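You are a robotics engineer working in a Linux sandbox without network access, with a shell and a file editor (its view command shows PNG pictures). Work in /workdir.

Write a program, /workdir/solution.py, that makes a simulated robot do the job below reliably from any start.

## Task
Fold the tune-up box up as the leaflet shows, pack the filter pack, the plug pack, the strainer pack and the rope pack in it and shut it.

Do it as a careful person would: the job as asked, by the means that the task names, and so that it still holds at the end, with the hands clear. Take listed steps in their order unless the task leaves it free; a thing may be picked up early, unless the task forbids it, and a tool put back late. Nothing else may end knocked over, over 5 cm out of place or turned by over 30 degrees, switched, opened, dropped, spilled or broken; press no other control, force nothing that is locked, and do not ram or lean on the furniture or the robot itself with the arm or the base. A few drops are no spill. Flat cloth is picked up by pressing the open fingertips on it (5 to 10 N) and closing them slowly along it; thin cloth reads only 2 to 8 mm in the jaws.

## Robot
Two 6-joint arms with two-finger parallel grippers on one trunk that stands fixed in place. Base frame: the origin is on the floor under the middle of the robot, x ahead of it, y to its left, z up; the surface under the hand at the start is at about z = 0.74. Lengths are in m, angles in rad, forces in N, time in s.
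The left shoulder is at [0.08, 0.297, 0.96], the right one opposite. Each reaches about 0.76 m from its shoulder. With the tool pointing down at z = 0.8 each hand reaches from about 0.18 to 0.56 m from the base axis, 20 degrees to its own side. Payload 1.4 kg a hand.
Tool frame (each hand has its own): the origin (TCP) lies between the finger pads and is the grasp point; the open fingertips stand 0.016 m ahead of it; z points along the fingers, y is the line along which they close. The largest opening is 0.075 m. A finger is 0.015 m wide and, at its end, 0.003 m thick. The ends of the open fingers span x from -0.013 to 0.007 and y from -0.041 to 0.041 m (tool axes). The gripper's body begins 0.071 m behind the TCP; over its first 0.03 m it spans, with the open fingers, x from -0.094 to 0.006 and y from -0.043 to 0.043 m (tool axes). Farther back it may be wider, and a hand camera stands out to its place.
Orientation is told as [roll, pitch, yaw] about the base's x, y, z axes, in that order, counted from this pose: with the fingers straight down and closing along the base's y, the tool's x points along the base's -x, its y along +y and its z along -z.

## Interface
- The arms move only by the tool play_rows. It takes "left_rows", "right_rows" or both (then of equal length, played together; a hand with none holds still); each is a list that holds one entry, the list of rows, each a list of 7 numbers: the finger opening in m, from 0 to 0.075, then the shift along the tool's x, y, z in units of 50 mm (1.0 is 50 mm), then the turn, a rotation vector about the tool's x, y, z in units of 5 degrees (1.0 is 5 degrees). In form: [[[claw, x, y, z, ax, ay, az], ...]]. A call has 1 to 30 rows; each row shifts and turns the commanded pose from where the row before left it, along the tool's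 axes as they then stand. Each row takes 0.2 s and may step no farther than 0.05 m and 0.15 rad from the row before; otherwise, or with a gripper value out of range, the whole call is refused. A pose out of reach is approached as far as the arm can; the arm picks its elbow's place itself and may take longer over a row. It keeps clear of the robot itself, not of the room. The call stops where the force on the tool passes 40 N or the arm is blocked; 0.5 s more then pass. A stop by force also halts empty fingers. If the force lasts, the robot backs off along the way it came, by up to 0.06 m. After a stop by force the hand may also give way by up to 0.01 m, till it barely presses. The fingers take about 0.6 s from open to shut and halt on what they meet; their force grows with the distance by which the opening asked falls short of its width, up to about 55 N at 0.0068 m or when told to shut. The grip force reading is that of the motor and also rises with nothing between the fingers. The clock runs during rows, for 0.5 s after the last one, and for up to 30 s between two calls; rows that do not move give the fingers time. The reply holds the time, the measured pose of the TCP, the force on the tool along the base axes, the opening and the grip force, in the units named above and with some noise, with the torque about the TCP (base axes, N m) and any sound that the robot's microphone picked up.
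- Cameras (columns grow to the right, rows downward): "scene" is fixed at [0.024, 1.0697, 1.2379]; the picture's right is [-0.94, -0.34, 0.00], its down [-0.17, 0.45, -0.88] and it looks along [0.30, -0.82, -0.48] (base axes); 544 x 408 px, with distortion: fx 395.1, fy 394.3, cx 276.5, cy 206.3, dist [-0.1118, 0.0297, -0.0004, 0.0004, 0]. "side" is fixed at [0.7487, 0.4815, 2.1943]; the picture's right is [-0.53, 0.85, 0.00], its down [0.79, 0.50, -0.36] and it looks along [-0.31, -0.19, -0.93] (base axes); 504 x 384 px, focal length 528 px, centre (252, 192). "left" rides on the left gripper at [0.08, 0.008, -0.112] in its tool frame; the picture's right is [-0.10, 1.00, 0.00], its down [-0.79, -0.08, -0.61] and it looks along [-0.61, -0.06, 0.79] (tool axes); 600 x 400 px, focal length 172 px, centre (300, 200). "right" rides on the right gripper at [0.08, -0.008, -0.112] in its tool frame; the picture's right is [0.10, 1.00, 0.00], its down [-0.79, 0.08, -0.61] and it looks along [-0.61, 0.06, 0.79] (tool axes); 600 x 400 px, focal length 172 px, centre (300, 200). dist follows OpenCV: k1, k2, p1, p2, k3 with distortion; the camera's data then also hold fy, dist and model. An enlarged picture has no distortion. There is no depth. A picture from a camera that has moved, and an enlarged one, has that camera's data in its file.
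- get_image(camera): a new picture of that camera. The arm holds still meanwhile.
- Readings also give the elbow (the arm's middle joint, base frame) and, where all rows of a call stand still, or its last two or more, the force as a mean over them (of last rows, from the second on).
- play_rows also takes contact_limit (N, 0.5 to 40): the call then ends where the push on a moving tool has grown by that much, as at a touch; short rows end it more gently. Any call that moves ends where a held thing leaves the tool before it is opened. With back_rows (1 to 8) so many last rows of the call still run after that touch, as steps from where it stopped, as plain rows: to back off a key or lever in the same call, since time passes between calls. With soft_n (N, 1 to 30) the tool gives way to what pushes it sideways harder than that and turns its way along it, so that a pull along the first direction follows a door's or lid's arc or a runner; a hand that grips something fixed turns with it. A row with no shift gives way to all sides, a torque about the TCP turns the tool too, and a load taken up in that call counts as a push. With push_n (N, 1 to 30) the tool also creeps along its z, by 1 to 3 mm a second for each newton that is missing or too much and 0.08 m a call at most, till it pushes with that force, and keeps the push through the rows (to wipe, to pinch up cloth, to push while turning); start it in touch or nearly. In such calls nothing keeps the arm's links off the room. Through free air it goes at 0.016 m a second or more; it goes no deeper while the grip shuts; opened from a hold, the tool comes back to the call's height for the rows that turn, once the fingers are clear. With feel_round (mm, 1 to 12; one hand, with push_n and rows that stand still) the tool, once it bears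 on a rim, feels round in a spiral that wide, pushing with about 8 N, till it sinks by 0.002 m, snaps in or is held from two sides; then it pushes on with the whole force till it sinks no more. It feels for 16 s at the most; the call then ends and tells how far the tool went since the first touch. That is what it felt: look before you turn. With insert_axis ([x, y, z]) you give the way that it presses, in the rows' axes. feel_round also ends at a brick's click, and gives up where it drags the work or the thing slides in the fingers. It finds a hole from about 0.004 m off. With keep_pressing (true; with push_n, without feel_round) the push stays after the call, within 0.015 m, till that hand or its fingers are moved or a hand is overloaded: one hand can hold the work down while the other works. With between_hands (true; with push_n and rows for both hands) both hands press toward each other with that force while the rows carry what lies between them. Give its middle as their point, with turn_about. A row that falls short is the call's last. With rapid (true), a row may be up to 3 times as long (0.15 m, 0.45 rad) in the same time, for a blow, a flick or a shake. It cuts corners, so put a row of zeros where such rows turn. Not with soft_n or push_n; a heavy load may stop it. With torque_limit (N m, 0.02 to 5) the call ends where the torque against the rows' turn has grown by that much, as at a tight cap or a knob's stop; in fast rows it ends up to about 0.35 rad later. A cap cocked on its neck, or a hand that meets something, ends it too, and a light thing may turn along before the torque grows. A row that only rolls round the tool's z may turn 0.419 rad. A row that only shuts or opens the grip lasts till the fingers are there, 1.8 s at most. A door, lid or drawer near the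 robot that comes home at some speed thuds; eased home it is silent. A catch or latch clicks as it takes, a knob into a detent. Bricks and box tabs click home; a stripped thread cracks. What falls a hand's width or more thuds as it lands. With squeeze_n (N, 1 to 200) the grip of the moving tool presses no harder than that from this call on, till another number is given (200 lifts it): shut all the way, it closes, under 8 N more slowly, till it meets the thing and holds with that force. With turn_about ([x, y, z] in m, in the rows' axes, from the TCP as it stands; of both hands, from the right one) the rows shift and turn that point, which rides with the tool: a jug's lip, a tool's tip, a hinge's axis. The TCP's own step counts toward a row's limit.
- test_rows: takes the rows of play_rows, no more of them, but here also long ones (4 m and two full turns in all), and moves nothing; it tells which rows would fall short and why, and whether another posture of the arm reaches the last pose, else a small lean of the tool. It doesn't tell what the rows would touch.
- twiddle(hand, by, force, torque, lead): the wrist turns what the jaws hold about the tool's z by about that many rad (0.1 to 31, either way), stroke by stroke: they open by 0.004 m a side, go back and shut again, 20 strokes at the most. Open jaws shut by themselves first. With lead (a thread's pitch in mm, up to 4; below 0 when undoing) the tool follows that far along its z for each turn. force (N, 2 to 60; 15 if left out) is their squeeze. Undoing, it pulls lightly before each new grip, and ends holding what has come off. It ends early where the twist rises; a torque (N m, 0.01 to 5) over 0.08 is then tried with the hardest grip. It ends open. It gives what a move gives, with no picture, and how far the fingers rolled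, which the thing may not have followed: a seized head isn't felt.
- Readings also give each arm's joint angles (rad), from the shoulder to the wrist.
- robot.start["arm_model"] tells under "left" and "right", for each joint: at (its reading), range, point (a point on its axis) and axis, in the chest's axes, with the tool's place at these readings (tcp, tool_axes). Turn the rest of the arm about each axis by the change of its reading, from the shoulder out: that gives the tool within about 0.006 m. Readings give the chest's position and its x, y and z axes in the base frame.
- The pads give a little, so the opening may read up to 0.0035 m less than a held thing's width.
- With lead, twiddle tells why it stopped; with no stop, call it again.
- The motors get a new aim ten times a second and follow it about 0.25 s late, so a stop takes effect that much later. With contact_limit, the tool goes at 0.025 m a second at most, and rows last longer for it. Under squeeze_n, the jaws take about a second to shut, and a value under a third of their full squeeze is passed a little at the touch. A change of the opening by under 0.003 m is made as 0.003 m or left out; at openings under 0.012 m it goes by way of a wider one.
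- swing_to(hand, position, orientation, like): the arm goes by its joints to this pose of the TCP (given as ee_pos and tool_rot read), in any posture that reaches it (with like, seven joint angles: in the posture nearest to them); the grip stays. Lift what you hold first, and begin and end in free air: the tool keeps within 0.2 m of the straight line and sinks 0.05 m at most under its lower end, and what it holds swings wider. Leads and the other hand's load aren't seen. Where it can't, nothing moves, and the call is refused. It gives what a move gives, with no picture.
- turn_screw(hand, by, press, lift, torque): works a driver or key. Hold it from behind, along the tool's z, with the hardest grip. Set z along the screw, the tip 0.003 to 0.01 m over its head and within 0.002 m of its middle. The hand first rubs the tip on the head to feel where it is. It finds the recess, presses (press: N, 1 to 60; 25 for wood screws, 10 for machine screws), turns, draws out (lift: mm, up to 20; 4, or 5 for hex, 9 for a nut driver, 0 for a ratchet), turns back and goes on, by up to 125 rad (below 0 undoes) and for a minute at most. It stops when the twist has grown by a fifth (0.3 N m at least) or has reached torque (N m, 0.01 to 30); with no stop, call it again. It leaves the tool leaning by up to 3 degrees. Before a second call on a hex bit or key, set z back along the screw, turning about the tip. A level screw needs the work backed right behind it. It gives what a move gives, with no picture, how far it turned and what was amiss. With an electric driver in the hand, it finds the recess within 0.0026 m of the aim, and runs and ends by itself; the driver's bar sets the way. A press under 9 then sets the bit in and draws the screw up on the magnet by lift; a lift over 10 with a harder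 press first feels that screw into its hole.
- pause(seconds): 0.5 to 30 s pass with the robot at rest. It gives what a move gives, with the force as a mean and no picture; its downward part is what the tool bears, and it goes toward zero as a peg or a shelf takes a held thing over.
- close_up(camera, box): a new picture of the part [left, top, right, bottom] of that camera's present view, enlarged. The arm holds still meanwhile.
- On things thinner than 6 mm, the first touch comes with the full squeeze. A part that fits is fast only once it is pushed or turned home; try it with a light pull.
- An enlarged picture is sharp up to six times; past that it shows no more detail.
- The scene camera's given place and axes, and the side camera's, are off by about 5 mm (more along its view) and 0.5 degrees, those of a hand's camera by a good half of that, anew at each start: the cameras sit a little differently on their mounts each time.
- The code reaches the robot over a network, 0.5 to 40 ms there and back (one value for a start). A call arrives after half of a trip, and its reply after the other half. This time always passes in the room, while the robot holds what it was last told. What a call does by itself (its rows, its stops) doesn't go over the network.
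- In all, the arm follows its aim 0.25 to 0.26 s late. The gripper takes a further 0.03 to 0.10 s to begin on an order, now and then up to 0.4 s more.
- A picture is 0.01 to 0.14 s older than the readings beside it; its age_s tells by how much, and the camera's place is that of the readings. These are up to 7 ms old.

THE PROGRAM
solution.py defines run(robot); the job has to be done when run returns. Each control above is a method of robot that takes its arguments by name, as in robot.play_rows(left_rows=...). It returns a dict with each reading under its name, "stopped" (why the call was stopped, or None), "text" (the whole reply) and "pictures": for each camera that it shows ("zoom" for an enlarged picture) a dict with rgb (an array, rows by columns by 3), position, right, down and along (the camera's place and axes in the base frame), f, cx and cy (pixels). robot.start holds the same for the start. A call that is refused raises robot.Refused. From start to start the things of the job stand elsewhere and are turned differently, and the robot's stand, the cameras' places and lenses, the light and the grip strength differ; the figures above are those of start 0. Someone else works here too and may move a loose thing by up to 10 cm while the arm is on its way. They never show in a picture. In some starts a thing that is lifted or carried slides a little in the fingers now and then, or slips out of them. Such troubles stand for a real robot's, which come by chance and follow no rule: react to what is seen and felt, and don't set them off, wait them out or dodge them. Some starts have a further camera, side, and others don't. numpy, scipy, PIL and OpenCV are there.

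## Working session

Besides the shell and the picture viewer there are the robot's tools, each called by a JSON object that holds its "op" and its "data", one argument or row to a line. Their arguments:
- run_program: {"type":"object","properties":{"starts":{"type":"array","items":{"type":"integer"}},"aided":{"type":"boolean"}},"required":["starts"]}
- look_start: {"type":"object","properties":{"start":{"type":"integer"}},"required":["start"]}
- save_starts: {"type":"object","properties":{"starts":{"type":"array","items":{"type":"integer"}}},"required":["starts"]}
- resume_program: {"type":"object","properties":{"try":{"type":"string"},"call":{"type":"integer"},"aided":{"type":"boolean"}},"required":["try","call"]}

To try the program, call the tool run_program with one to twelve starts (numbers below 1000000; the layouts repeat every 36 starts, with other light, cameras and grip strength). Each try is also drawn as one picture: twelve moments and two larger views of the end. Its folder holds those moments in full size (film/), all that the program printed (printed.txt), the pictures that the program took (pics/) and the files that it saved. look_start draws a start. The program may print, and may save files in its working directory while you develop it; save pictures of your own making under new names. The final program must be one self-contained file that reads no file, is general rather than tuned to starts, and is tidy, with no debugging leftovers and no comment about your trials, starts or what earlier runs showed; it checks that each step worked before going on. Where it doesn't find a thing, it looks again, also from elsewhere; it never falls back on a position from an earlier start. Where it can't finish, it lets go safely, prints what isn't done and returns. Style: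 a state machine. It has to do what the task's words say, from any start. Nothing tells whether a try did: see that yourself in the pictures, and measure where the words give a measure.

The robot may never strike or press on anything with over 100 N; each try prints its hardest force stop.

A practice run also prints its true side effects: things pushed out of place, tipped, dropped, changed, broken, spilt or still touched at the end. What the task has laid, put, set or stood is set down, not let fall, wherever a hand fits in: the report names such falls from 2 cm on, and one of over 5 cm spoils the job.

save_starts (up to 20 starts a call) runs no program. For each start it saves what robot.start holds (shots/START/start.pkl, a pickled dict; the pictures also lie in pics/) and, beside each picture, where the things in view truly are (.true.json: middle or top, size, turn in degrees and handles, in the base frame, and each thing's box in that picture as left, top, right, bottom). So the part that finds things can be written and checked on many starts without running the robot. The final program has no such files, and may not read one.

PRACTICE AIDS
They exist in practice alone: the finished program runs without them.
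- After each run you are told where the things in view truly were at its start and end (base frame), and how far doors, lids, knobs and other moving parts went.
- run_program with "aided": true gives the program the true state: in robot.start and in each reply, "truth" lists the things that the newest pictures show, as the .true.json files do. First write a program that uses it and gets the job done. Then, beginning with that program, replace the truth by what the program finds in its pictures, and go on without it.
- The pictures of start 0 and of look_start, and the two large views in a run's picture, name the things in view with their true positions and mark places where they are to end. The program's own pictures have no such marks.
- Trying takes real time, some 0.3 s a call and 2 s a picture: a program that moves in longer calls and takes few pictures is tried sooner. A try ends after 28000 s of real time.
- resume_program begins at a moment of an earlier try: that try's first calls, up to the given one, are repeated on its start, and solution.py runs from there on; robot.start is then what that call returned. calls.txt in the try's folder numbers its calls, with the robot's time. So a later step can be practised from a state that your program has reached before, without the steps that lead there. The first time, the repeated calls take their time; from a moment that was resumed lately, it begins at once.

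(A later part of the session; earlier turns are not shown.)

View /workdir/view/v.png

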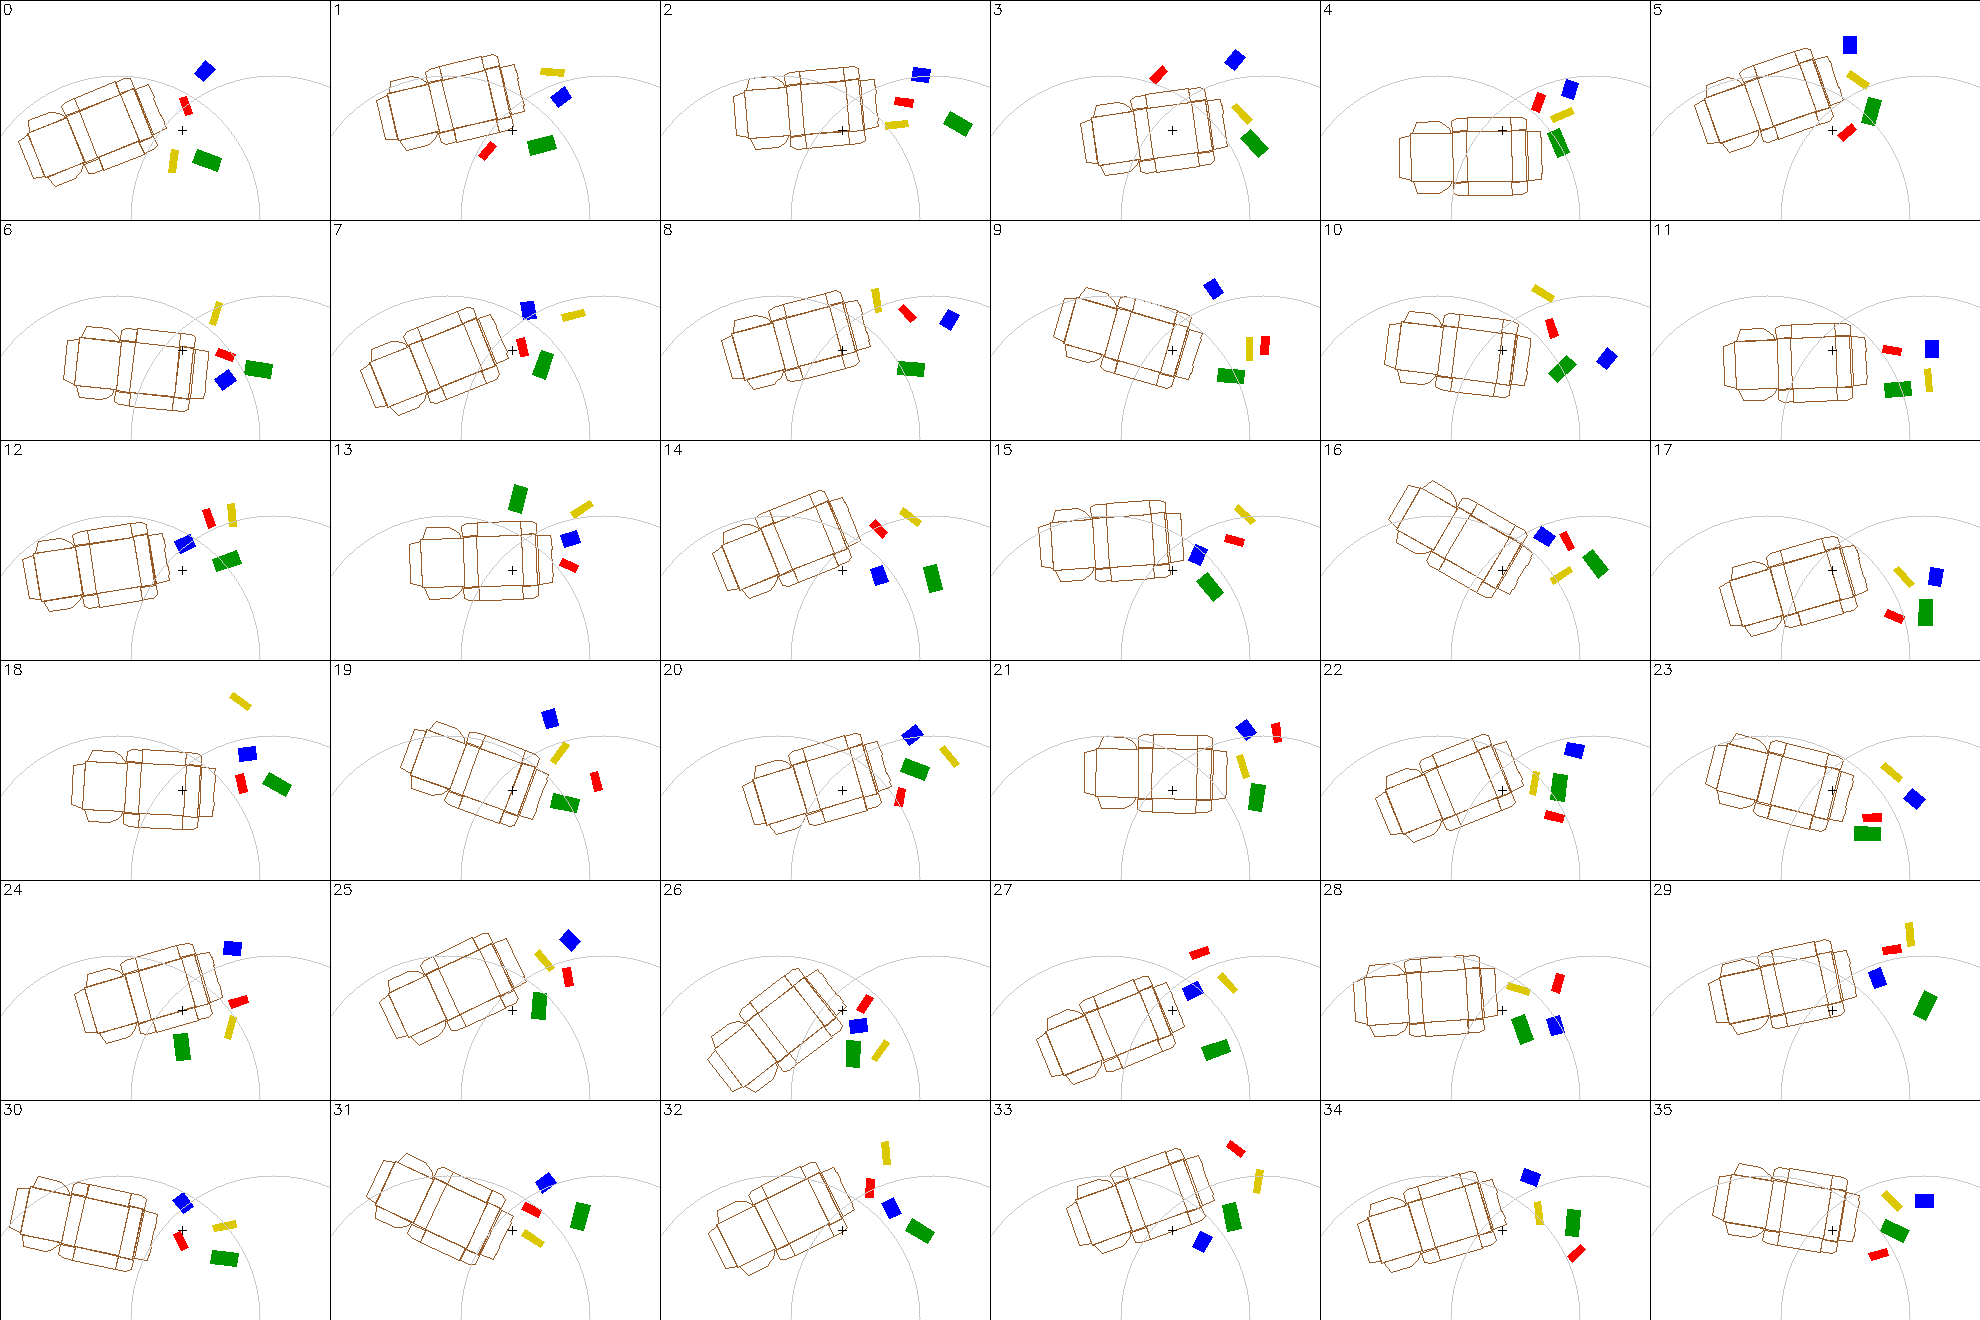

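```bash
cd /workdir; ls; wc -l src/*.py dev/*.py; cat src/a_geom.py src/b_arm.py
```

```text
dev
pics
runs
shots
solution.py
src
start0
view
   106 src/a_geom.py
   232 src/b_arm.py
    89 src/c_box.py
   251 src/d_see.py
    82 src/e_rig.py
   142 src/f_plan.py
   446 src/g_fold.py
    29 dev/calfit.py
    18 dev/calfit2.py
    27 dev/calfit3.py
    31 dev/clear_fit.py
    20 dev/clear_fit2.py
    16 dev/clear_fit3.py
   125 dev/exp.py
    28 dev/feas.py
    55 dev/fit0.py
   299 dev/g_fold_v2.py
    17 dev/geo.py
    10 dev/kin_test.py
    22 dev/layouts.py
    36 dev/mock.py
    11 dev/mont.py
   206 dev/old_g_fold.py
    14 dev/rect.py
    13 dev/rect2.py
    12 dev/rect3.py
     8 dev/show.py
    19 dev/stiff.py
    10 dev/summ.py
    12 dev/t1.py
    18 dev/util.py
  2404 total
import itertools
import math

import cv2
import numpy as np
from scipy import ndimage
from scipy.spatial import distance
from scipy.spatial.transform import Rotation

# Lengths are in mm and angles in degrees everywhere; the robot's units appear only in Robot calls.

X, Y, Z = np.eye(3)
TOOL_DOWN = np.diag([-1.0, 1.0, -1.0])
HANDS = ("left", "right")
TIP = 16.0                      # the fingertips lie this far ahead of the TCP
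OPEN = 75.0


class Trouble(Exception):
    """A step did not work."""


def unit(v):
    v = np.asarray(v, float)
    return v / np.linalg.norm(v)


def wrap(angle, period=360.0):
    return (angle + period / 2) % period - period / 2


def sind(a):
    return math.sin(math.radians(a))


def cosd(a):
    return math.cos(math.radians(a))


def heading(v):
    return math.degrees(math.atan2(v[1], v[0]))


def rot(axis, angle):
    x, y, z = unit(axis)
    k = np.array([[0, -z, y], [z, 0, -x], [-y, x, 0]])
    return np.eye(3) + sind(angle) * k + (1 - cosd(angle)) * k @ k


def rotvec(R):
    return np.degrees(Rotation.from_matrix(R).as_rotvec())


def from_rotvec(v):
    return Rotation.from_rotvec(np.radians(v)).as_matrix()


def frame(R=None, p=(0, 0, 0)):
    T = np.eye(4)
    if R is not None:
        T[:3, :3] = R
    T[:3, 3] = p
    return T


def shift(*p):
    return frame(None, p[0] if len(p) == 1 else p)


def inv(T):
    return frame(T[:3, :3].T, -T[:3, :3].T @ T[:3, 3])


def apply(T, points):
    return np.asarray(points, float) @ T[:3, :3].T + T[:3, 3]


def turn_about(point, axis, angle):
    R = rot(axis, angle)
    return frame(R, point - R @ np.asarray(point, float))


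def planar(x, y, yaw, z=0.0):
    return frame(rot(Z, yaw), (x, y, z))


def blend(A, B, s):
    turn = from_rotvec(s * rotvec(A[:3, :3].T @ B[:3, :3]))
    return frame(A[:3, :3] @ turn, (1 - s) * A[:3, 3] + s * B[:3, 3])


def apart(A, B):
    """Distance and angle between two poses."""
    return np.linalg.norm(A[:3, 3] - B[:3, 3]), np.linalg.norm(rotvec(A[:3, :3].T @ B[:3, :3]))


def aim(along, camera_side):
    """Tool orientation with the fingers pointing along one direction and the camera toward another."""
    z = unit(along)
    x = unit(np.asarray(camera_side, float) - z * np.dot(z, camera_side))
    return np.column_stack([x, np.cross(z, x), z])


def tip_pose(R, point, tip=(0, 0, TIP)):
    """The TCP pose that puts a given point of the fingers on a point."""
    return frame(R, np.asarray(point, float) - R @ np.asarray(tip, float))
from a_geom import *


# ---------------------------------------------------------------- arms

JOINT_LOW = np.array([-148.0, -88.0, 2.0, -88.0, 2.0, -118.0])
JOINT_HIGH = np.array([173.0, 118.0, 175.0, 88.0, 178.0, 118.0])
SHOULDER_Z = 960.0
UPPER_ARM, FOREARM, FOREARM_SLOPE = 264.0, math.hypot(245, 60), math.atan2(60, 245)
WRIST_IN_TOOL = np.array([-44.0, 0.0, -166.3])
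JOINT_STIFFNESS = np.array([4.0, 7.0, 5.5, 0.3, 0.3, 0.17])     # N m per degree


def side_of(hand):
    return 1.0 if hand == "left" else -1.0


def arm_base(hand):
    return np.array([60.0, 300.0 * side_of(hand), SHOULDER_Z])


def posture(hand, T):
    """Joint angles for a TCP pose, the margin to the nearest joint limit, and points along the arm."""
    s = side_of(hand)
    wrist = apply(T, WRIST_IN_TOOL)
    d = wrist - arm_base(hand)
    yaw = heading(d)
    plane = rot(Z, yaw)
    R = plane.T @ T[:3, :3]
    pitch = math.atan2(-R[0, 2], -R[2, 2])
    roll = math.degrees(math.asin(max(-1.0, min(1.0, R[1, 2]))))
    rest = (rot(Y, math.degrees(pitch)) @ rot(X, roll)).T @ R @ TOOL_DOWN
    spin = heading(rest[:, 0])
    r = math.hypot(d[0], d[1]) - 20 + 74 * math.sin(pitch)
    h = d[2] + 74 * math.cos(pitch)
    span = math.hypot(r, h)
    spare = UPPER_ARM + FOREARM - span
    span = min(max(span, 30.0), UPPER_ARM + FOREARM - 1e-6)
    upper = math.atan2(h, r) + math.acos((UPPER_ARM ** 2 + span ** 2 - FOREARM ** 2) / (2 * UPPER_ARM * span))
    er, eh = UPPER_ARM * math.cos(upper), UPPER_ARM * math.sin(upper)
    fore = math.degrees(FOREARM_SLOPE - math.atan2(h - eh, r - er))
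    q2 = 90 - math.degrees(upper)
    q = np.array([-s * yaw, q2, 90 + fore - q2, 90 + math.degrees(pitch) - fore, 90 + s * roll, s * spin])
    margin = min(np.min(q - JOINT_LOW), np.min(JOINT_HIGH - q), spare)
    points = [arm_base(hand) + plane @ (20 + a, 0, b) for a, b in ((0, 0), (er, eh), (r, h))] + [wrist]
    return q, margin, np.array(points)


def true_pose(hand, q, errors=np.zeros(27)):
    """The TCP pose for joint readings, given the arm's errors: 6 joint offsets, then 7 link shifts."""
    s = side_of(hand)
    q = q + errors[:6]
    links = ((rot(Z, -s * q[0]), arm_base(hand)), (rot(Y, q[1]), (20, 0, 0)), (rot(Y, q[2] - 90), (0, 0, 264)),
             (rot(Y, q[3] - 90), (245, 0, 60)), (rot(X, s * (q[4] - 90)), (0, 0, -74)),
             (rot(Z, s * q[5]), (0, 0, 0)), (TOOL_DOWN, (-44, 0, -166.3)))
    T = np.eye(4)
    for (R, p), off in zip(links, errors[6:].reshape(7, 3)):
        T = T @ frame(R, p + off)
    return T


def joint_give(hand, q, point):
    """How far each joint gives way per newton along x, y and z at a point of the tool."""
    here = apply(true_pose(hand, q), point)
    levers = np.array([apply(true_pose(hand, q + 0.01 * e), point) - here for e in np.eye(6)]) / math.radians(10)
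    return levers / JOINT_STIFFNESS[:, None]


def camera_mount(hand):
    s = side_of(hand)
    axes = np.array([[-0.0978 * s, -0.7866, -0.6096], [0.9952, -0.0773 * s, -0.0599 * s], [0, -0.6126, 0.7904]])
    return frame(Rotation.from_matrix(axes).as_matrix(), (79.8, 7.8 * s, -112.0))


def cuboid(xs, ys, zs):
    return np.array([(x, y, z) for x in xs for y in ys for z in zs], float)


def rod(a, b, radius):
    along = unit(np.subtract(b, a))
    across = unit(np.cross(along, X if abs(along[0]) < 0.8 else Y))
    ring = np.array([rot(along, k * 45) @ across for k in range(8)]) * radius * 1.05
    return np.vstack([a + ring, b + ring])


def gripper_parts(hand, gap):
    """Convex pieces of the gripper in the tool frame."""
    levels = ((TIP, -5, 3), (-14, -35, 7.5), (-42, -64, 19), (-52, -100, 23), (-65, -100, 23))
    parts = []
    for s in (-1, 1):
        rings = [cuboid((x, 7), (s * gap / 2, s * (gap / 2 + t)), (z,)) for z, x, t in levels]
        parts += [np.vstack(pair) for pair in zip(rings, rings[1:])]
    y = 8 * side_of(hand)
    return parts + [cuboid((-97, 7), (-43, 43), (-90, -65)), rod((-44, 0, -90), (-44, 0, -200), 29),
                    cuboid((68, 98), (y - 12, y + 12), (-135, -105)), rod((-20, 0, -122), (75, y, -124), 6)]


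def arm_parts(hand, T):
    """Convex pieces of the arm in the base frame."""
    shoulder, elbow, forearm_end, wrist = posture(hand, T)[2]
    outward = unit(np.cross(T[:3, 2], np.cross(Z, wrist - shoulder)))
    return [rod(shoulder, elbow, 42), rod(elbow, forearm_end, 45), rod(forearm_end, wrist, 40),
            rod(wrist, wrist + 72 * outward, 32), rod(forearm_end, wrist + 55 * outward, 32)]


def build_finger_balls():
    """Balls (x, distance from the pad, z, radius) that fill one finger."""
    balls = []
    for depth in (1.5, 6, 11, 17, 24, 31, 39, 48, 58, 70):
        radius = np.interp(depth, (0, 30, 58, 68), (3, 7.5, 19, 23)) / 2
        back = np.interp(depth, (0, 58, 68), (-5, -64, -100)) + radius
        count = math.ceil((7 - radius - back) / max(5, 1.3 * radius)) + 1
        balls += [(x, radius, TIP - depth, radius) for x in np.linspace(back, 7 - radius, count)]
    return np.array(balls)


FINGER_BALLS = build_finger_balls()
PALM_BALLS = np.array([(x, y, -78, 14) for x in (-84, -64, -44, -24, -6) for y in (-30, -10, 10, 30)]
                      + [(-44, 0, -z, 30) for z in (105, 125, 145, 166)]
                      + [(83, 0, -120, 24), (50, 0, -123, 12), (25, 0, -123, 12), (0, 0, -122, 12)], float)


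def finger_balls(T, gap):
    x, y, z, radius = FINGER_BALLS.T
    centres = np.vstack([np.c_[x, s * (gap / 2 + y), z] for s in (-1, 1)])
    return np.c_[apply(T, centres), np.tile(radius, 2)]


def arm_balls(T, joints):
    """Balls (centre, radius) round the gripper's body and the arm, in the base frame."""
    shoulder, elbow, forearm_end, wrist = joints
    outward = unit(np.cross(T[:3, 2], np.cross(Z, wrist - shoulder)))
    arm = [(*forearm_end, 52), (*(wrist + 65 * outward), 38), (*((forearm_end + wrist) / 2 + 58 * outward), 34)]
    arm += [(*(forearm_end + s * (elbow - forearm_end)), 36) for s in (0.2, 0.4, 0.6, 0.8)]
    return np.vstack([np.c_[apply(T, PALM_BALLS[:, :3]), PALM_BALLS[:, 3]], arm])


class Hands:
    """Moves the two tools through absolute poses and keeps track of what they were told."""

    def __init__(self, robot):
        self.robot = robot
        self.reply = robot.start
        self.told = {h: self.pose(h) for h in HANDS}
        self.grip = {h: OPEN for h in HANDS}

    def pose(self, hand):
        R = Rotation.from_euler("xyz", self.reply[hand + "_tool_rot"]).as_matrix() @ TOOL_DOWN
        return frame(R, 1000 * np.array(self.reply[hand + "_ee_pos"]))

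    def force(self, hand):
        return np.array(self.reply[hand + "_contact_force"], float)

    def gap(self, hand):
        return 1000 * self.reply[hand + "_finger_gap"]

    def swing(self, hand, T):
        """Goes by the joints; returns whether the robot found a way."""
        q = np.radians(posture(hand, T)[0])
        try:
            self.reply = self.robot.swing_to(
                hand=hand, position=(T[:3, 3] / 1000).tolist(), like=np.insert(q, 2, 0.0).tolist(),
                orientation=Rotation.from_matrix(T[:3, :3] @ TOOL_DOWN).as_euler("xyz").tolist())
        except self.robot.Refused:
            return False
        self.told[hand] = self.pose(hand) if self.reply["stopped"] else T.copy()
        return not self.reply["stopped"]

    def move(self, paths, speed=150.0, turn=35.0, grips=None, settle=0, **options):
        """Follows the waypoints {hand: [pose, ...]}, with one opening for all of them or one for each.

        Two hands pass their waypoints together. Returns why the robot stopped early, or None.
        """
        step, twist = min(0.2 * speed, 45.0), min(0.2 * turn, 8.0)
        count = max(1, *(len(p) for p in paths.values()))
        stops, openings = {}, {}
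        for h, path in paths.items():
            stops[h] = [self.told[h], *path]
            stops[h] += stops[h][-1:] * (count - len(path))
            wanted = (grips or {}).get(h, self.grip[h])
            openings[h] = [self.grip[h], *wanted] if np.ndim(wanted) else [wanted] * (count + 1)
        marks = []
        for i in range(count):
            legs = [apart(*s[i:i + 2]) for s in stops.values()]
            n = max(1, math.ceil(max(max(d / step, a / twist) for d, a in legs) - 1e-6))
            marks += [(i, (k + 1) / n) for k in range(n)]
        marks += marks[-1:] * settle
        for first in range(0, len(marks), 30):
            tracks, rows = {}, {}
            for h in paths:
                part = marks[first:first + 30]
                tracks[h] = [self.told[h]] + [blend(*stops[h][i:i + 2], s) for i, s in part]
                widths = [np.clip(np.interp(s, (0, 1), openings[h][i:i + 2]), 0, OPEN) for i, s in part]
                rows[h + "_rows"] = [[self._row(*leg) for leg in zip(widths, tracks[h], tracks[h][1:])]]
                self.grip[h] = float(widths[-1])
            self.reply = self.robot.play_rows(**rows, **options)
            stopped = self.reply["stopped"] or ("out of reach" if "out of reach" in self.reply["text"] else None)
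            for h, track in tracks.items():
                self.told[h] = self._told_after(h, track, stopped)
            if stopped:
                return stopped
        return None

    @staticmethod
    def _row(width, A, B):
        step = inv(A) @ B
        return [float(width) / 1000] + (step[:3, 3] / 50).tolist() + (rotvec(step[:3, :3]) / 5).tolist()

    def _told_after(self, hand, track, stopped):
        if not stopped:
            return track[-1]
        here = self.pose(hand)
        if "row's line" not in stopped:
            return here
        fine = [blend(a, b, s) for a, b in zip(track, track[1:]) for s in np.linspace(0, 1, 21)]
        return min(fine, key=lambda T: np.dot(apart(T, here), (1.0, 0.5)))

    def go(self, hand, *poses, grip=None, **options):
        return self.move({hand: list(poses)}, grips=None if grip is None else {hand: grip}, **options)

    def set_grip(self, hand, width, **options):
        return self.go(hand, grip=width, settle=1, **options)

    def pause(self, seconds):
        self.reply = self.robot.pause(seconds=seconds)

    def picture(self, camera, box=None):
        if box is None:
            self.seen = self.robot.get_image(camera=camera)
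        else:
            self.seen = self.robot.close_up(camera=camera, box=[int(round(b)) for b in box])
        return self.seen["pictures"][camera if box is None else "zoom"]
```

```bash
cd /workdir; cat src/c_box.py src/d_see.py
```

```text
from b_arm import *


# ---------------------------------------------------------------- the box

CARD = 3.0
TABLE_Z = 740.0


def mirrored(outline):
    return [(-u, v) for u, v in outline[::-1]]


def symmetric(half):
    return half + mirrored(half)


def build_panels():
    """Panel name -> (parent, point on its crease, crease axis, outline), in the flat blank.

    The origin lies on the table under the middle of the floor; the lid is toward +v.
    """
    ear = [(100, 83.5), (148, 83.5), (148, 124), (138, 143.2), (100, 143.2)]
    wing = [(92.5, 146.3), (100, 148), (110, 154.3), (120, 164), (129, 179), (137.2, 195.3), (137.2, 278.7),
            (92.5, 295.6)]
    panels = {
        "floor": (None, (0, 0), X, symmetric([(96.5, -86.6), (96.5, 86.6)])),
        "front": ("floor", (0, -86.6), -X, symmetric([(98, -140), (98, -86.6)])),
        "ridge": ("front", (0, -139.7), -X, symmetric([(94.3, -146.4), (94.5, -140)])),
        "inner": ("ridge", (0, -146.4), -X, symmetric([(36, -198), (38, -201), (68, -201), (70, -198),
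                                                       (91, -198), (94.3, -146.4)])),
        "back": ("floor", (0, 86.6), X, symmetric([(96.5, 86.6), (96.5, 140)])),
        "lid": ("back", (0, 139.7), X, symmetric([(92.5, 140), (92.5, 302.7)])),
        "flap": ("lid", (0, 302.3), X, symmetric([(87, 302.7), (76, 347.5)])),
    }
    for name, s in (("near", -1), ("far", 1)):
        def place(outline, s=s):
            return outline if s > 0 else mirrored(outline)
        panels[name + " side"] = ("floor", (s * 96.5, 0), -s * Y,
                                  place([(96.5, -83.5), (149.7, -83.5), (149.7, 83.5), (96.5, 83.5)]))
        panels[name + " front ear"] = (name + " side", (0, -83.2), -X, place([(u, -v) for u, v in ear[::-1]]))
        panels[name + " back ear"] = (name + " side", (0, 83.2), X, place(ear))
        panels[name + " wing"] = ("lid", (s * 92.5, 0), -s * Y, place(wing))
    return {name: (parent, np.array([*point, CARD / 2]), axis, np.array(outline, float))
            for name, (parent, point, axis, outline) in panels.items()}


PANELS = build_panels()
CREASES = [name for name in PANELS if name != "floor"]


def panel_frames(angles):
    """Where each panel of the flat blank goes under the given crease angles."""
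    frames = {"floor": np.eye(4)}
    for name in CREASES:
        parent, point, axis, _ = PANELS[name]
        frames[name] = frames[parent] @ turn_about(point, axis, angles.get(name, 0.0))
    return frames


class View:
    """A picture with its camera; the pose's columns are right, down and along."""

    def __init__(self, name, picture):
        self.name = name
        self.rgb = np.asarray(picture["rgb"])
        R = Rotation.from_matrix(np.column_stack([picture[k] for k in ("right", "down", "along")])).as_matrix()
        self.given = self.pose = frame(R, 1000 * np.asarray(picture["position"], float))
        self.f = np.array([picture["f"], picture.get("fy", picture["f"])], float)
        self.centre = np.array([picture["cx"], picture["cy"]], float) - 0.5
        self.size = self.rgb.shape[1::-1]
        if picture.get("dist") is not None:
            K = np.array([[self.f[0], 0, self.centre[0]], [0, self.f[1], self.centre[1]], [0, 0, 1]])
            self.rgb = cv2.undistort(self.rgb, K, np.asarray(picture["dist"], float))

    def project(self, points, pose=None):
        c = apply(inv(self.pose if pose is None else pose), points)
        return self.centre + self.f * c[..., :2] / np.maximum(c[..., 2:], 1.0)

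    def rays(self, pixels):
        xy = (np.asarray(pixels, float) - self.centre) / self.f
        return np.concatenate([xy, np.ones_like(xy[..., :1])], -1) @ self.pose[:3, :3].T

    def on_level(self, pixels, z):
        d = self.rays(pixels)
        return self.pose[:3, 3] + d * ((z - self.pose[2, 3]) / d[..., 2:])

    def holds(self, pixels, border=0.0):
        return np.all((pixels >= border) & (pixels <= np.array(self.size) - 1 - border), axis=-1)
from c_box import *


# ---------------------------------------------------------------- seeing

def card_likeness(rgb):
    """0 to 1 for each pixel: how much its colour is that of brown card, whatever the shade."""
    c = cv2.GaussianBlur(rgb.astype(np.float32), (0, 0), 0.7) + 2
    warmth = np.log(c[..., 0] / c[..., 2])
    tint = np.log(c[..., 0] / c[..., 1]) - 0.42 * warmth
    return (np.clip((warmth - 0.25) / 0.2, 0, 1) * np.clip((1.25 - warmth) / 0.15, 0, 1)
            * np.clip((0.18 - abs(tint)) / 0.06, 0, 1) * np.clip((c[..., 0] - 25) / 20, 0, 1))


def sample(image, pixels):
    p = np.asarray(pixels, np.float32)
    return cv2.remap(image, p[..., 0], p[..., 1], cv2.INTER_LINEAR, borderMode=cv2.BORDER_REPLICATE)


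def silhouette(view, parts):
    """Mask of the convex pieces (base frame) in a picture."""
    mask = np.zeros(view.size[::-1], np.uint8)
    for part in parts:
        depth = apply(inv(view.pose), part)[:, 2] - 25
        ahead, behind = depth > 0, depth <= 0
        if not ahead.any():
            continue
        s = (depth[ahead, None] / (depth[ahead, None] - depth[None, behind]))[..., None]
        cuts = (part[ahead, None] * (1 - s) + part[None, behind] * s).reshape(-1, 3)
        pixels = np.clip(view.project(np.vstack([part[ahead], cuts])), -2e4, 2e4)
        cv2.fillConvexPoly(mask, cv2.convexHull(np.round(pixels).astype(np.int32)), 1)
    return mask


def build_edge_samples():
    """Points along the panels' outlines, with panel number, direction along and direction outward."""
    rows = []
    for i, (_, _, _, outline) in enumerate(PANELS.values()):
        after = np.roll(outline, -1, 0)
        turn = np.sign(np.sum(outline[:, 0] * after[:, 1] - outline[:, 1] * after[:, 0]))
        for a, b in zip(outline, after):
            length = np.linalg.norm(b - a)
            count, t = int(length / 6), (b - a) / length
            rows += [[i, *(a + (k + 0.5) / count * (b - a)), CARD / 2, *t, 0, turn * t[1], -turn * t[0], 0]
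                     for k in range(count)]
    rows = np.array(rows)
    return rows[:, 0].astype(int), rows[:, 1:4], rows[:, 4:7], rows[:, 7:]


EDGE_PANEL, EDGE_POINT, EDGE_ALONG, EDGE_OUT = build_edge_samples()


def panel_slabs(frames):
    return [apply(frames[name], np.vstack([np.c_[outline, np.full(len(outline), z)] for z in (0, CARD)]))
            for name, (_, _, _, outline) in PANELS.items()]


def outline_in(view, frames):
    """The points of the box's outer contour: panel numbers, places, pixels and outward directions."""
    stack = np.array([frames[name] for name in PANELS])[EDGE_PANEL]
    R = stack[:, :3, :3]
    middle = np.einsum("nij,nj->ni", R, EDGE_POINT) + stack[:, :3, 3]
    along, out = np.einsum("nij,nj->ni", R, EDGE_ALONG), np.einsum("nij,nj->ni", R, EDGE_OUT)
    across = np.cross(middle - view.pose[:3, 3], along)
    across *= np.sign(np.sum(across * out, 1))[:, None] / (np.linalg.norm(across, axis=1)[:, None] + 1e-9)
    points = middle + R[:, :, 2] * (CARD / 2 * np.sign(np.sum(across * R[:, :, 2], 1)))[:, None]
    pixels = view.project(points)
    tangent = view.project(points + along) - pixels
    normal = np.c_[tangent[:, 1], -tangent[:, 0]] / (np.linalg.norm(tangent, axis=1)[:, None] + 1e-9)
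    normal *= np.sign(np.sum((view.project(points + across) - pixels) * normal, 1))[:, None]
    box = silhouette(view, panel_slabs(frames)).astype(np.float32)
    beyond = sample(box, pixels[:, None] + np.array([2.5, 4.0])[None, :, None] * normal[:, None]).max(1)
    keep = view.holds(pixels, 4) & (apply(inv(view.pose), points)[:, 2] > 40) & (beyond < 0.3)
    return EDGE_PANEL[keep], points[keep], pixels[keep], normal[keep]


def find_card_edges(view, pixels, normals, reach, hidden):
    """Offsets along the normals to where the card ends, and whether such an edge was found."""
    s = np.arange(-np.ceil(reach.max()) - 4, np.ceil(reach.max()) + 4.01, 0.5)
    line = pixels[:, None] + s[None, :, None] * normals[:, None]
    step = ndimage.correlate1d(sample(view.card, line), np.r_[np.ones(6), 0, -np.ones(6)] / 6, mode="nearest")
    slope = -ndimage.gaussian_filter1d(sample(view.warm, line), 1.5, order=1)
    usable = (step > 0.45) & (abs(s) <= reach[:, None]) & (sample(hidden, line) < 0.1) & view.holds(line, 2)
    score = np.where(usable, slope, 0) * np.exp(-0.5 * (s / reach[:, None]) ** 2)
    i, n = np.clip(score.argmax(1), 1, len(s) - 2), np.arange(len(pixels))
    a, b, c = slope[n, i - 1], slope[n, i], slope[n, i + 1]
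    return s[i] + 0.5 * np.clip(0.5 * (a - c) / (a - 2 * b + c - 1e-9), -1, 1), score[n, i] > 0.6


class Estimate:
    """Kalman filter over the errors of arms and cameras, the box's place and its crease angles."""

    SLACK = np.array([1.6] * 3 + [0.3] * 3)

    def __init__(self):
        spreads = {"place": [1.0, 1.0, 0.2], "creases": [0.2] * len(CREASES)}
        for hand in HANDS:
            spreads[hand, "arm"] = [3.0] * 6 + [12.0] * 3 + [2.0] * 15 + [3.0] * 3
            spreads[hand, "mount"] = [3.5] * 3 + [0.35] * 3
            spreads[hand, "slack"] = list(self.SLACK)
        for camera in ("scene", "side"):
            spreads[camera] = [8.0, 8.0, 12.0] + [0.7] * 3
        ends = np.cumsum([len(s) for s in spreads.values()])
        self.part = {key: np.arange(end - len(s), end) for (key, s), end in zip(spreads.items(), ends)}
        self.P = np.diag(np.concatenate(list(spreads.values())) ** 2)
        self.x = np.zeros(ends[-1])
        self.last_joints = {}

    def loosen(self, index, spread, value=None):
        """Forgets what was known about some of the state."""
        self.P[index, :] = self.P[:, index] = 0
        self.P[index, index] = np.square(spread)
        if value is not None:
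            self.x[index] = value

    def blur(self, index, spread):
        """Adds to the uncertainty of some of the state."""
        self.P[index, index] += np.square(spread)

    def crease_index(self, name):
        return self.part["creases"][CREASES.index(name)]

    def box(self, x=None):
        return planar(*(self.x if x is None else x)[self.part["place"]], TABLE_Z)

    def angles(self, x=None):
        return dict(zip(CREASES, (self.x if x is None else x)[self.part["creases"]]))

    def frames(self, x=None):
        box = self.box(x)
        return {name: box @ F for name, F in panel_frames(self.angles(x)).items()}

    @staticmethod
    def nudge(d):
        return frame(from_rotvec(d[3:]), d[:3])

    def tool_at(self, hand, q, x=None):
        x = self.x if x is None else x
        return true_pose(hand, q, x[self.part[hand, "arm"]]) @ self.nudge(x[self.part[hand, "slack"]])

    def tool(self, hand, read, x=None):
        """Where the TCP truly is when it reads as given."""
        return self.tool_at(hand, posture(hand, read)[0], x)

    def reading(self, hand, true):
        """What the TCP has to read to be truly at a pose."""
        read = true
        for _ in range(4):
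            read = read @ inv(self.tool(hand, read)) @ true
        return read

    def camera(self, view, x=None):
        x = self.x if x is None else x
        if view.name not in HANDS:
            return view.given @ self.nudge(x[self.part[view.name]])
        mount = camera_mount(view.name)
        return self.tool(view.name, view.given @ inv(mount), x) @ mount @ self.nudge(x[self.part[view.name, "mount"]])

    def arm_moved(self, hand, read):
        """The play in the joints is the less known the farther the arm has gone since its last picture."""
        q = posture(hand, read)[0]
        kept = math.exp(-np.abs(q - self.last_joints.get(hand, q)).max() / 20)
        index = self.part[hand, "slack"]
        self.x[index] *= kept
        self.P[index, :] *= kept
        self.P[:, index] *= kept
        self.P[index, index] += (1 - kept ** 2) * self.SLACK ** 2
        self.last_joints[hand] = q

    def _jacobian(self, view, x, panels, points, normals):
        """How far each contour point moves along its normal, per unit of each state variable."""
        pose, eps = self.camera(view, x), 0.01
        J = np.zeros((len(points), len(x)))
        pixels = view.project(points, pose)
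        keys = [(view.name, k) for k in ("arm", "mount", "slack")] if view.name in HANDS else [view.name]
        for j in np.concatenate([self.part[k] for k in keys]):
            moved = self.camera(view, x + eps * (np.arange(len(x)) == j))
            J[:, j] = np.sum((view.project(points, moved) - pixels) * normals, 1) / eps
        back = np.array([inv(F) for F in self.frames(x).values()])
        for j in np.concatenate([self.part["place"], self.part["creases"]]):
            change = (np.array(list(self.frames(x + eps * (np.arange(len(x)) == j)).values())) @ back)[panels]
            moved = np.einsum("nij,nj->ni", change[:, :3, :3], points) + change[:, :3, 3]
            J[:, j] = np.sum((view.project(moved, pose) - pixels) * normals, 1) / eps
        return J

    def _solve(self, x, J, offsets, weights):
        """One Kalman update, linearised at x."""
        information = np.linalg.inv(self.P) + J.T @ (J * weights[:, None])
        P = np.linalg.inv(information)
        return self.x + P @ (J.T @ (weights * (offsets + J @ (x - self.x)))), P

    def fit(self, views, least=0.55):
        """Takes in the box's contour from pictures; returns the share of it that was found in place."""
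        x, P = self.x.copy(), self.P
        for widest in (30, 20, 12, 8, 5, 3, 2.5):
            J, offsets, found, reach = [], [], [], []
            for view in views:
                view.pose = self.camera(view, x)
                panels, points, pixels, normals = outline_in(view, self.frames(x))
                clear = sample(view.hidden, pixels[:, None])[:, 0] < 0.1 if len(pixels) else np.zeros(0, bool)
                if clear.sum() < 5:
                    continue
                J.append(self._jacobian(view, x, panels[clear], points[clear], normals[clear]))
                reach.append(np.clip(3 * np.sqrt(np.sum(J[-1] @ self.P * J[-1], 1)), 2.5, widest))
                edges = find_card_edges(view, pixels[clear], normals[clear], reach[-1], view.hidden)
                offsets.append(edges[0])
                found.append(edges[1])
            if not J:
                return 0.0
            J, offsets, found, reach = (np.concatenate(a) for a in (J, offsets, found, reach))
            start, rest = x, offsets
            for scale in (1.0, 0.5, 0.25, 0.15):
                weights = found / (1 + (rest / np.maximum(scale * reach, 0.7)) ** 2) ** 2
                x, P = self._solve(start, J, offsets, weights)
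                rest = offsets - J @ (x - start)
        share = float(np.mean(found & (abs(rest) < 1.2)))
        if share >= least and found.sum() >= 20:
            self.x, self.P = x, P
        for view in views:
            view.pose = self.camera(view)
        return share

    def fit_fingertips(self, view, gap):
        """Ties a hand camera to its fingers, from a close picture of the open fingertips over card."""
        hand = view.name
        index = self.part[hand, "mount"]
        tips = np.array([(6.3, s * (gap / 2 + 1.3), 15.3) for s in (-1, 1)])

        def predict(d):
            return view.project(tips, camera_mount(hand) @ self.nudge(d)).ravel()

        seen, scale = [], view.f[0] / 172
        for u, v in predict(self.x[index]).reshape(2, 2):
            left, top = int(u - 14 * scale), int(v - 14 * scale)
            if left < 0 or top < 0:
                return False
            red = cv2.GaussianBlur(view.rgb[top:int(v + 14 * scale), left:int(u + 14 * scale), 0], (0, 0), 1.0)
            labels, _ = ndimage.label(red < 0.5 * (np.percentile(red, 3) + np.percentile(red, 65)))
            bottom = labels[-1][labels[-1] > 0]
            if not bottom.size:
                return False
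            rows, columns = np.nonzero(labels == np.bincount(bottom).argmax())
            near = rows <= rows.min() + 0.8 * scale
            if rows.min() == 0 or np.ptp(columns[near]) > 5 * scale:
                return False
            seen += [left + columns[near].mean(), top + rows.min() - 0.5]
        J = np.zeros((4, len(self.x)))
        base = predict(self.x[index])
        J[:, index] = np.column_stack([(predict(self.x[index] + 0.01 * e) - base) / 0.01 for e in np.eye(6)])
        self.x, self.P = self._solve(self.x, J, np.array(seen) - base, np.full(4, 1 / (0.25 * scale) ** 2))
        return True
```

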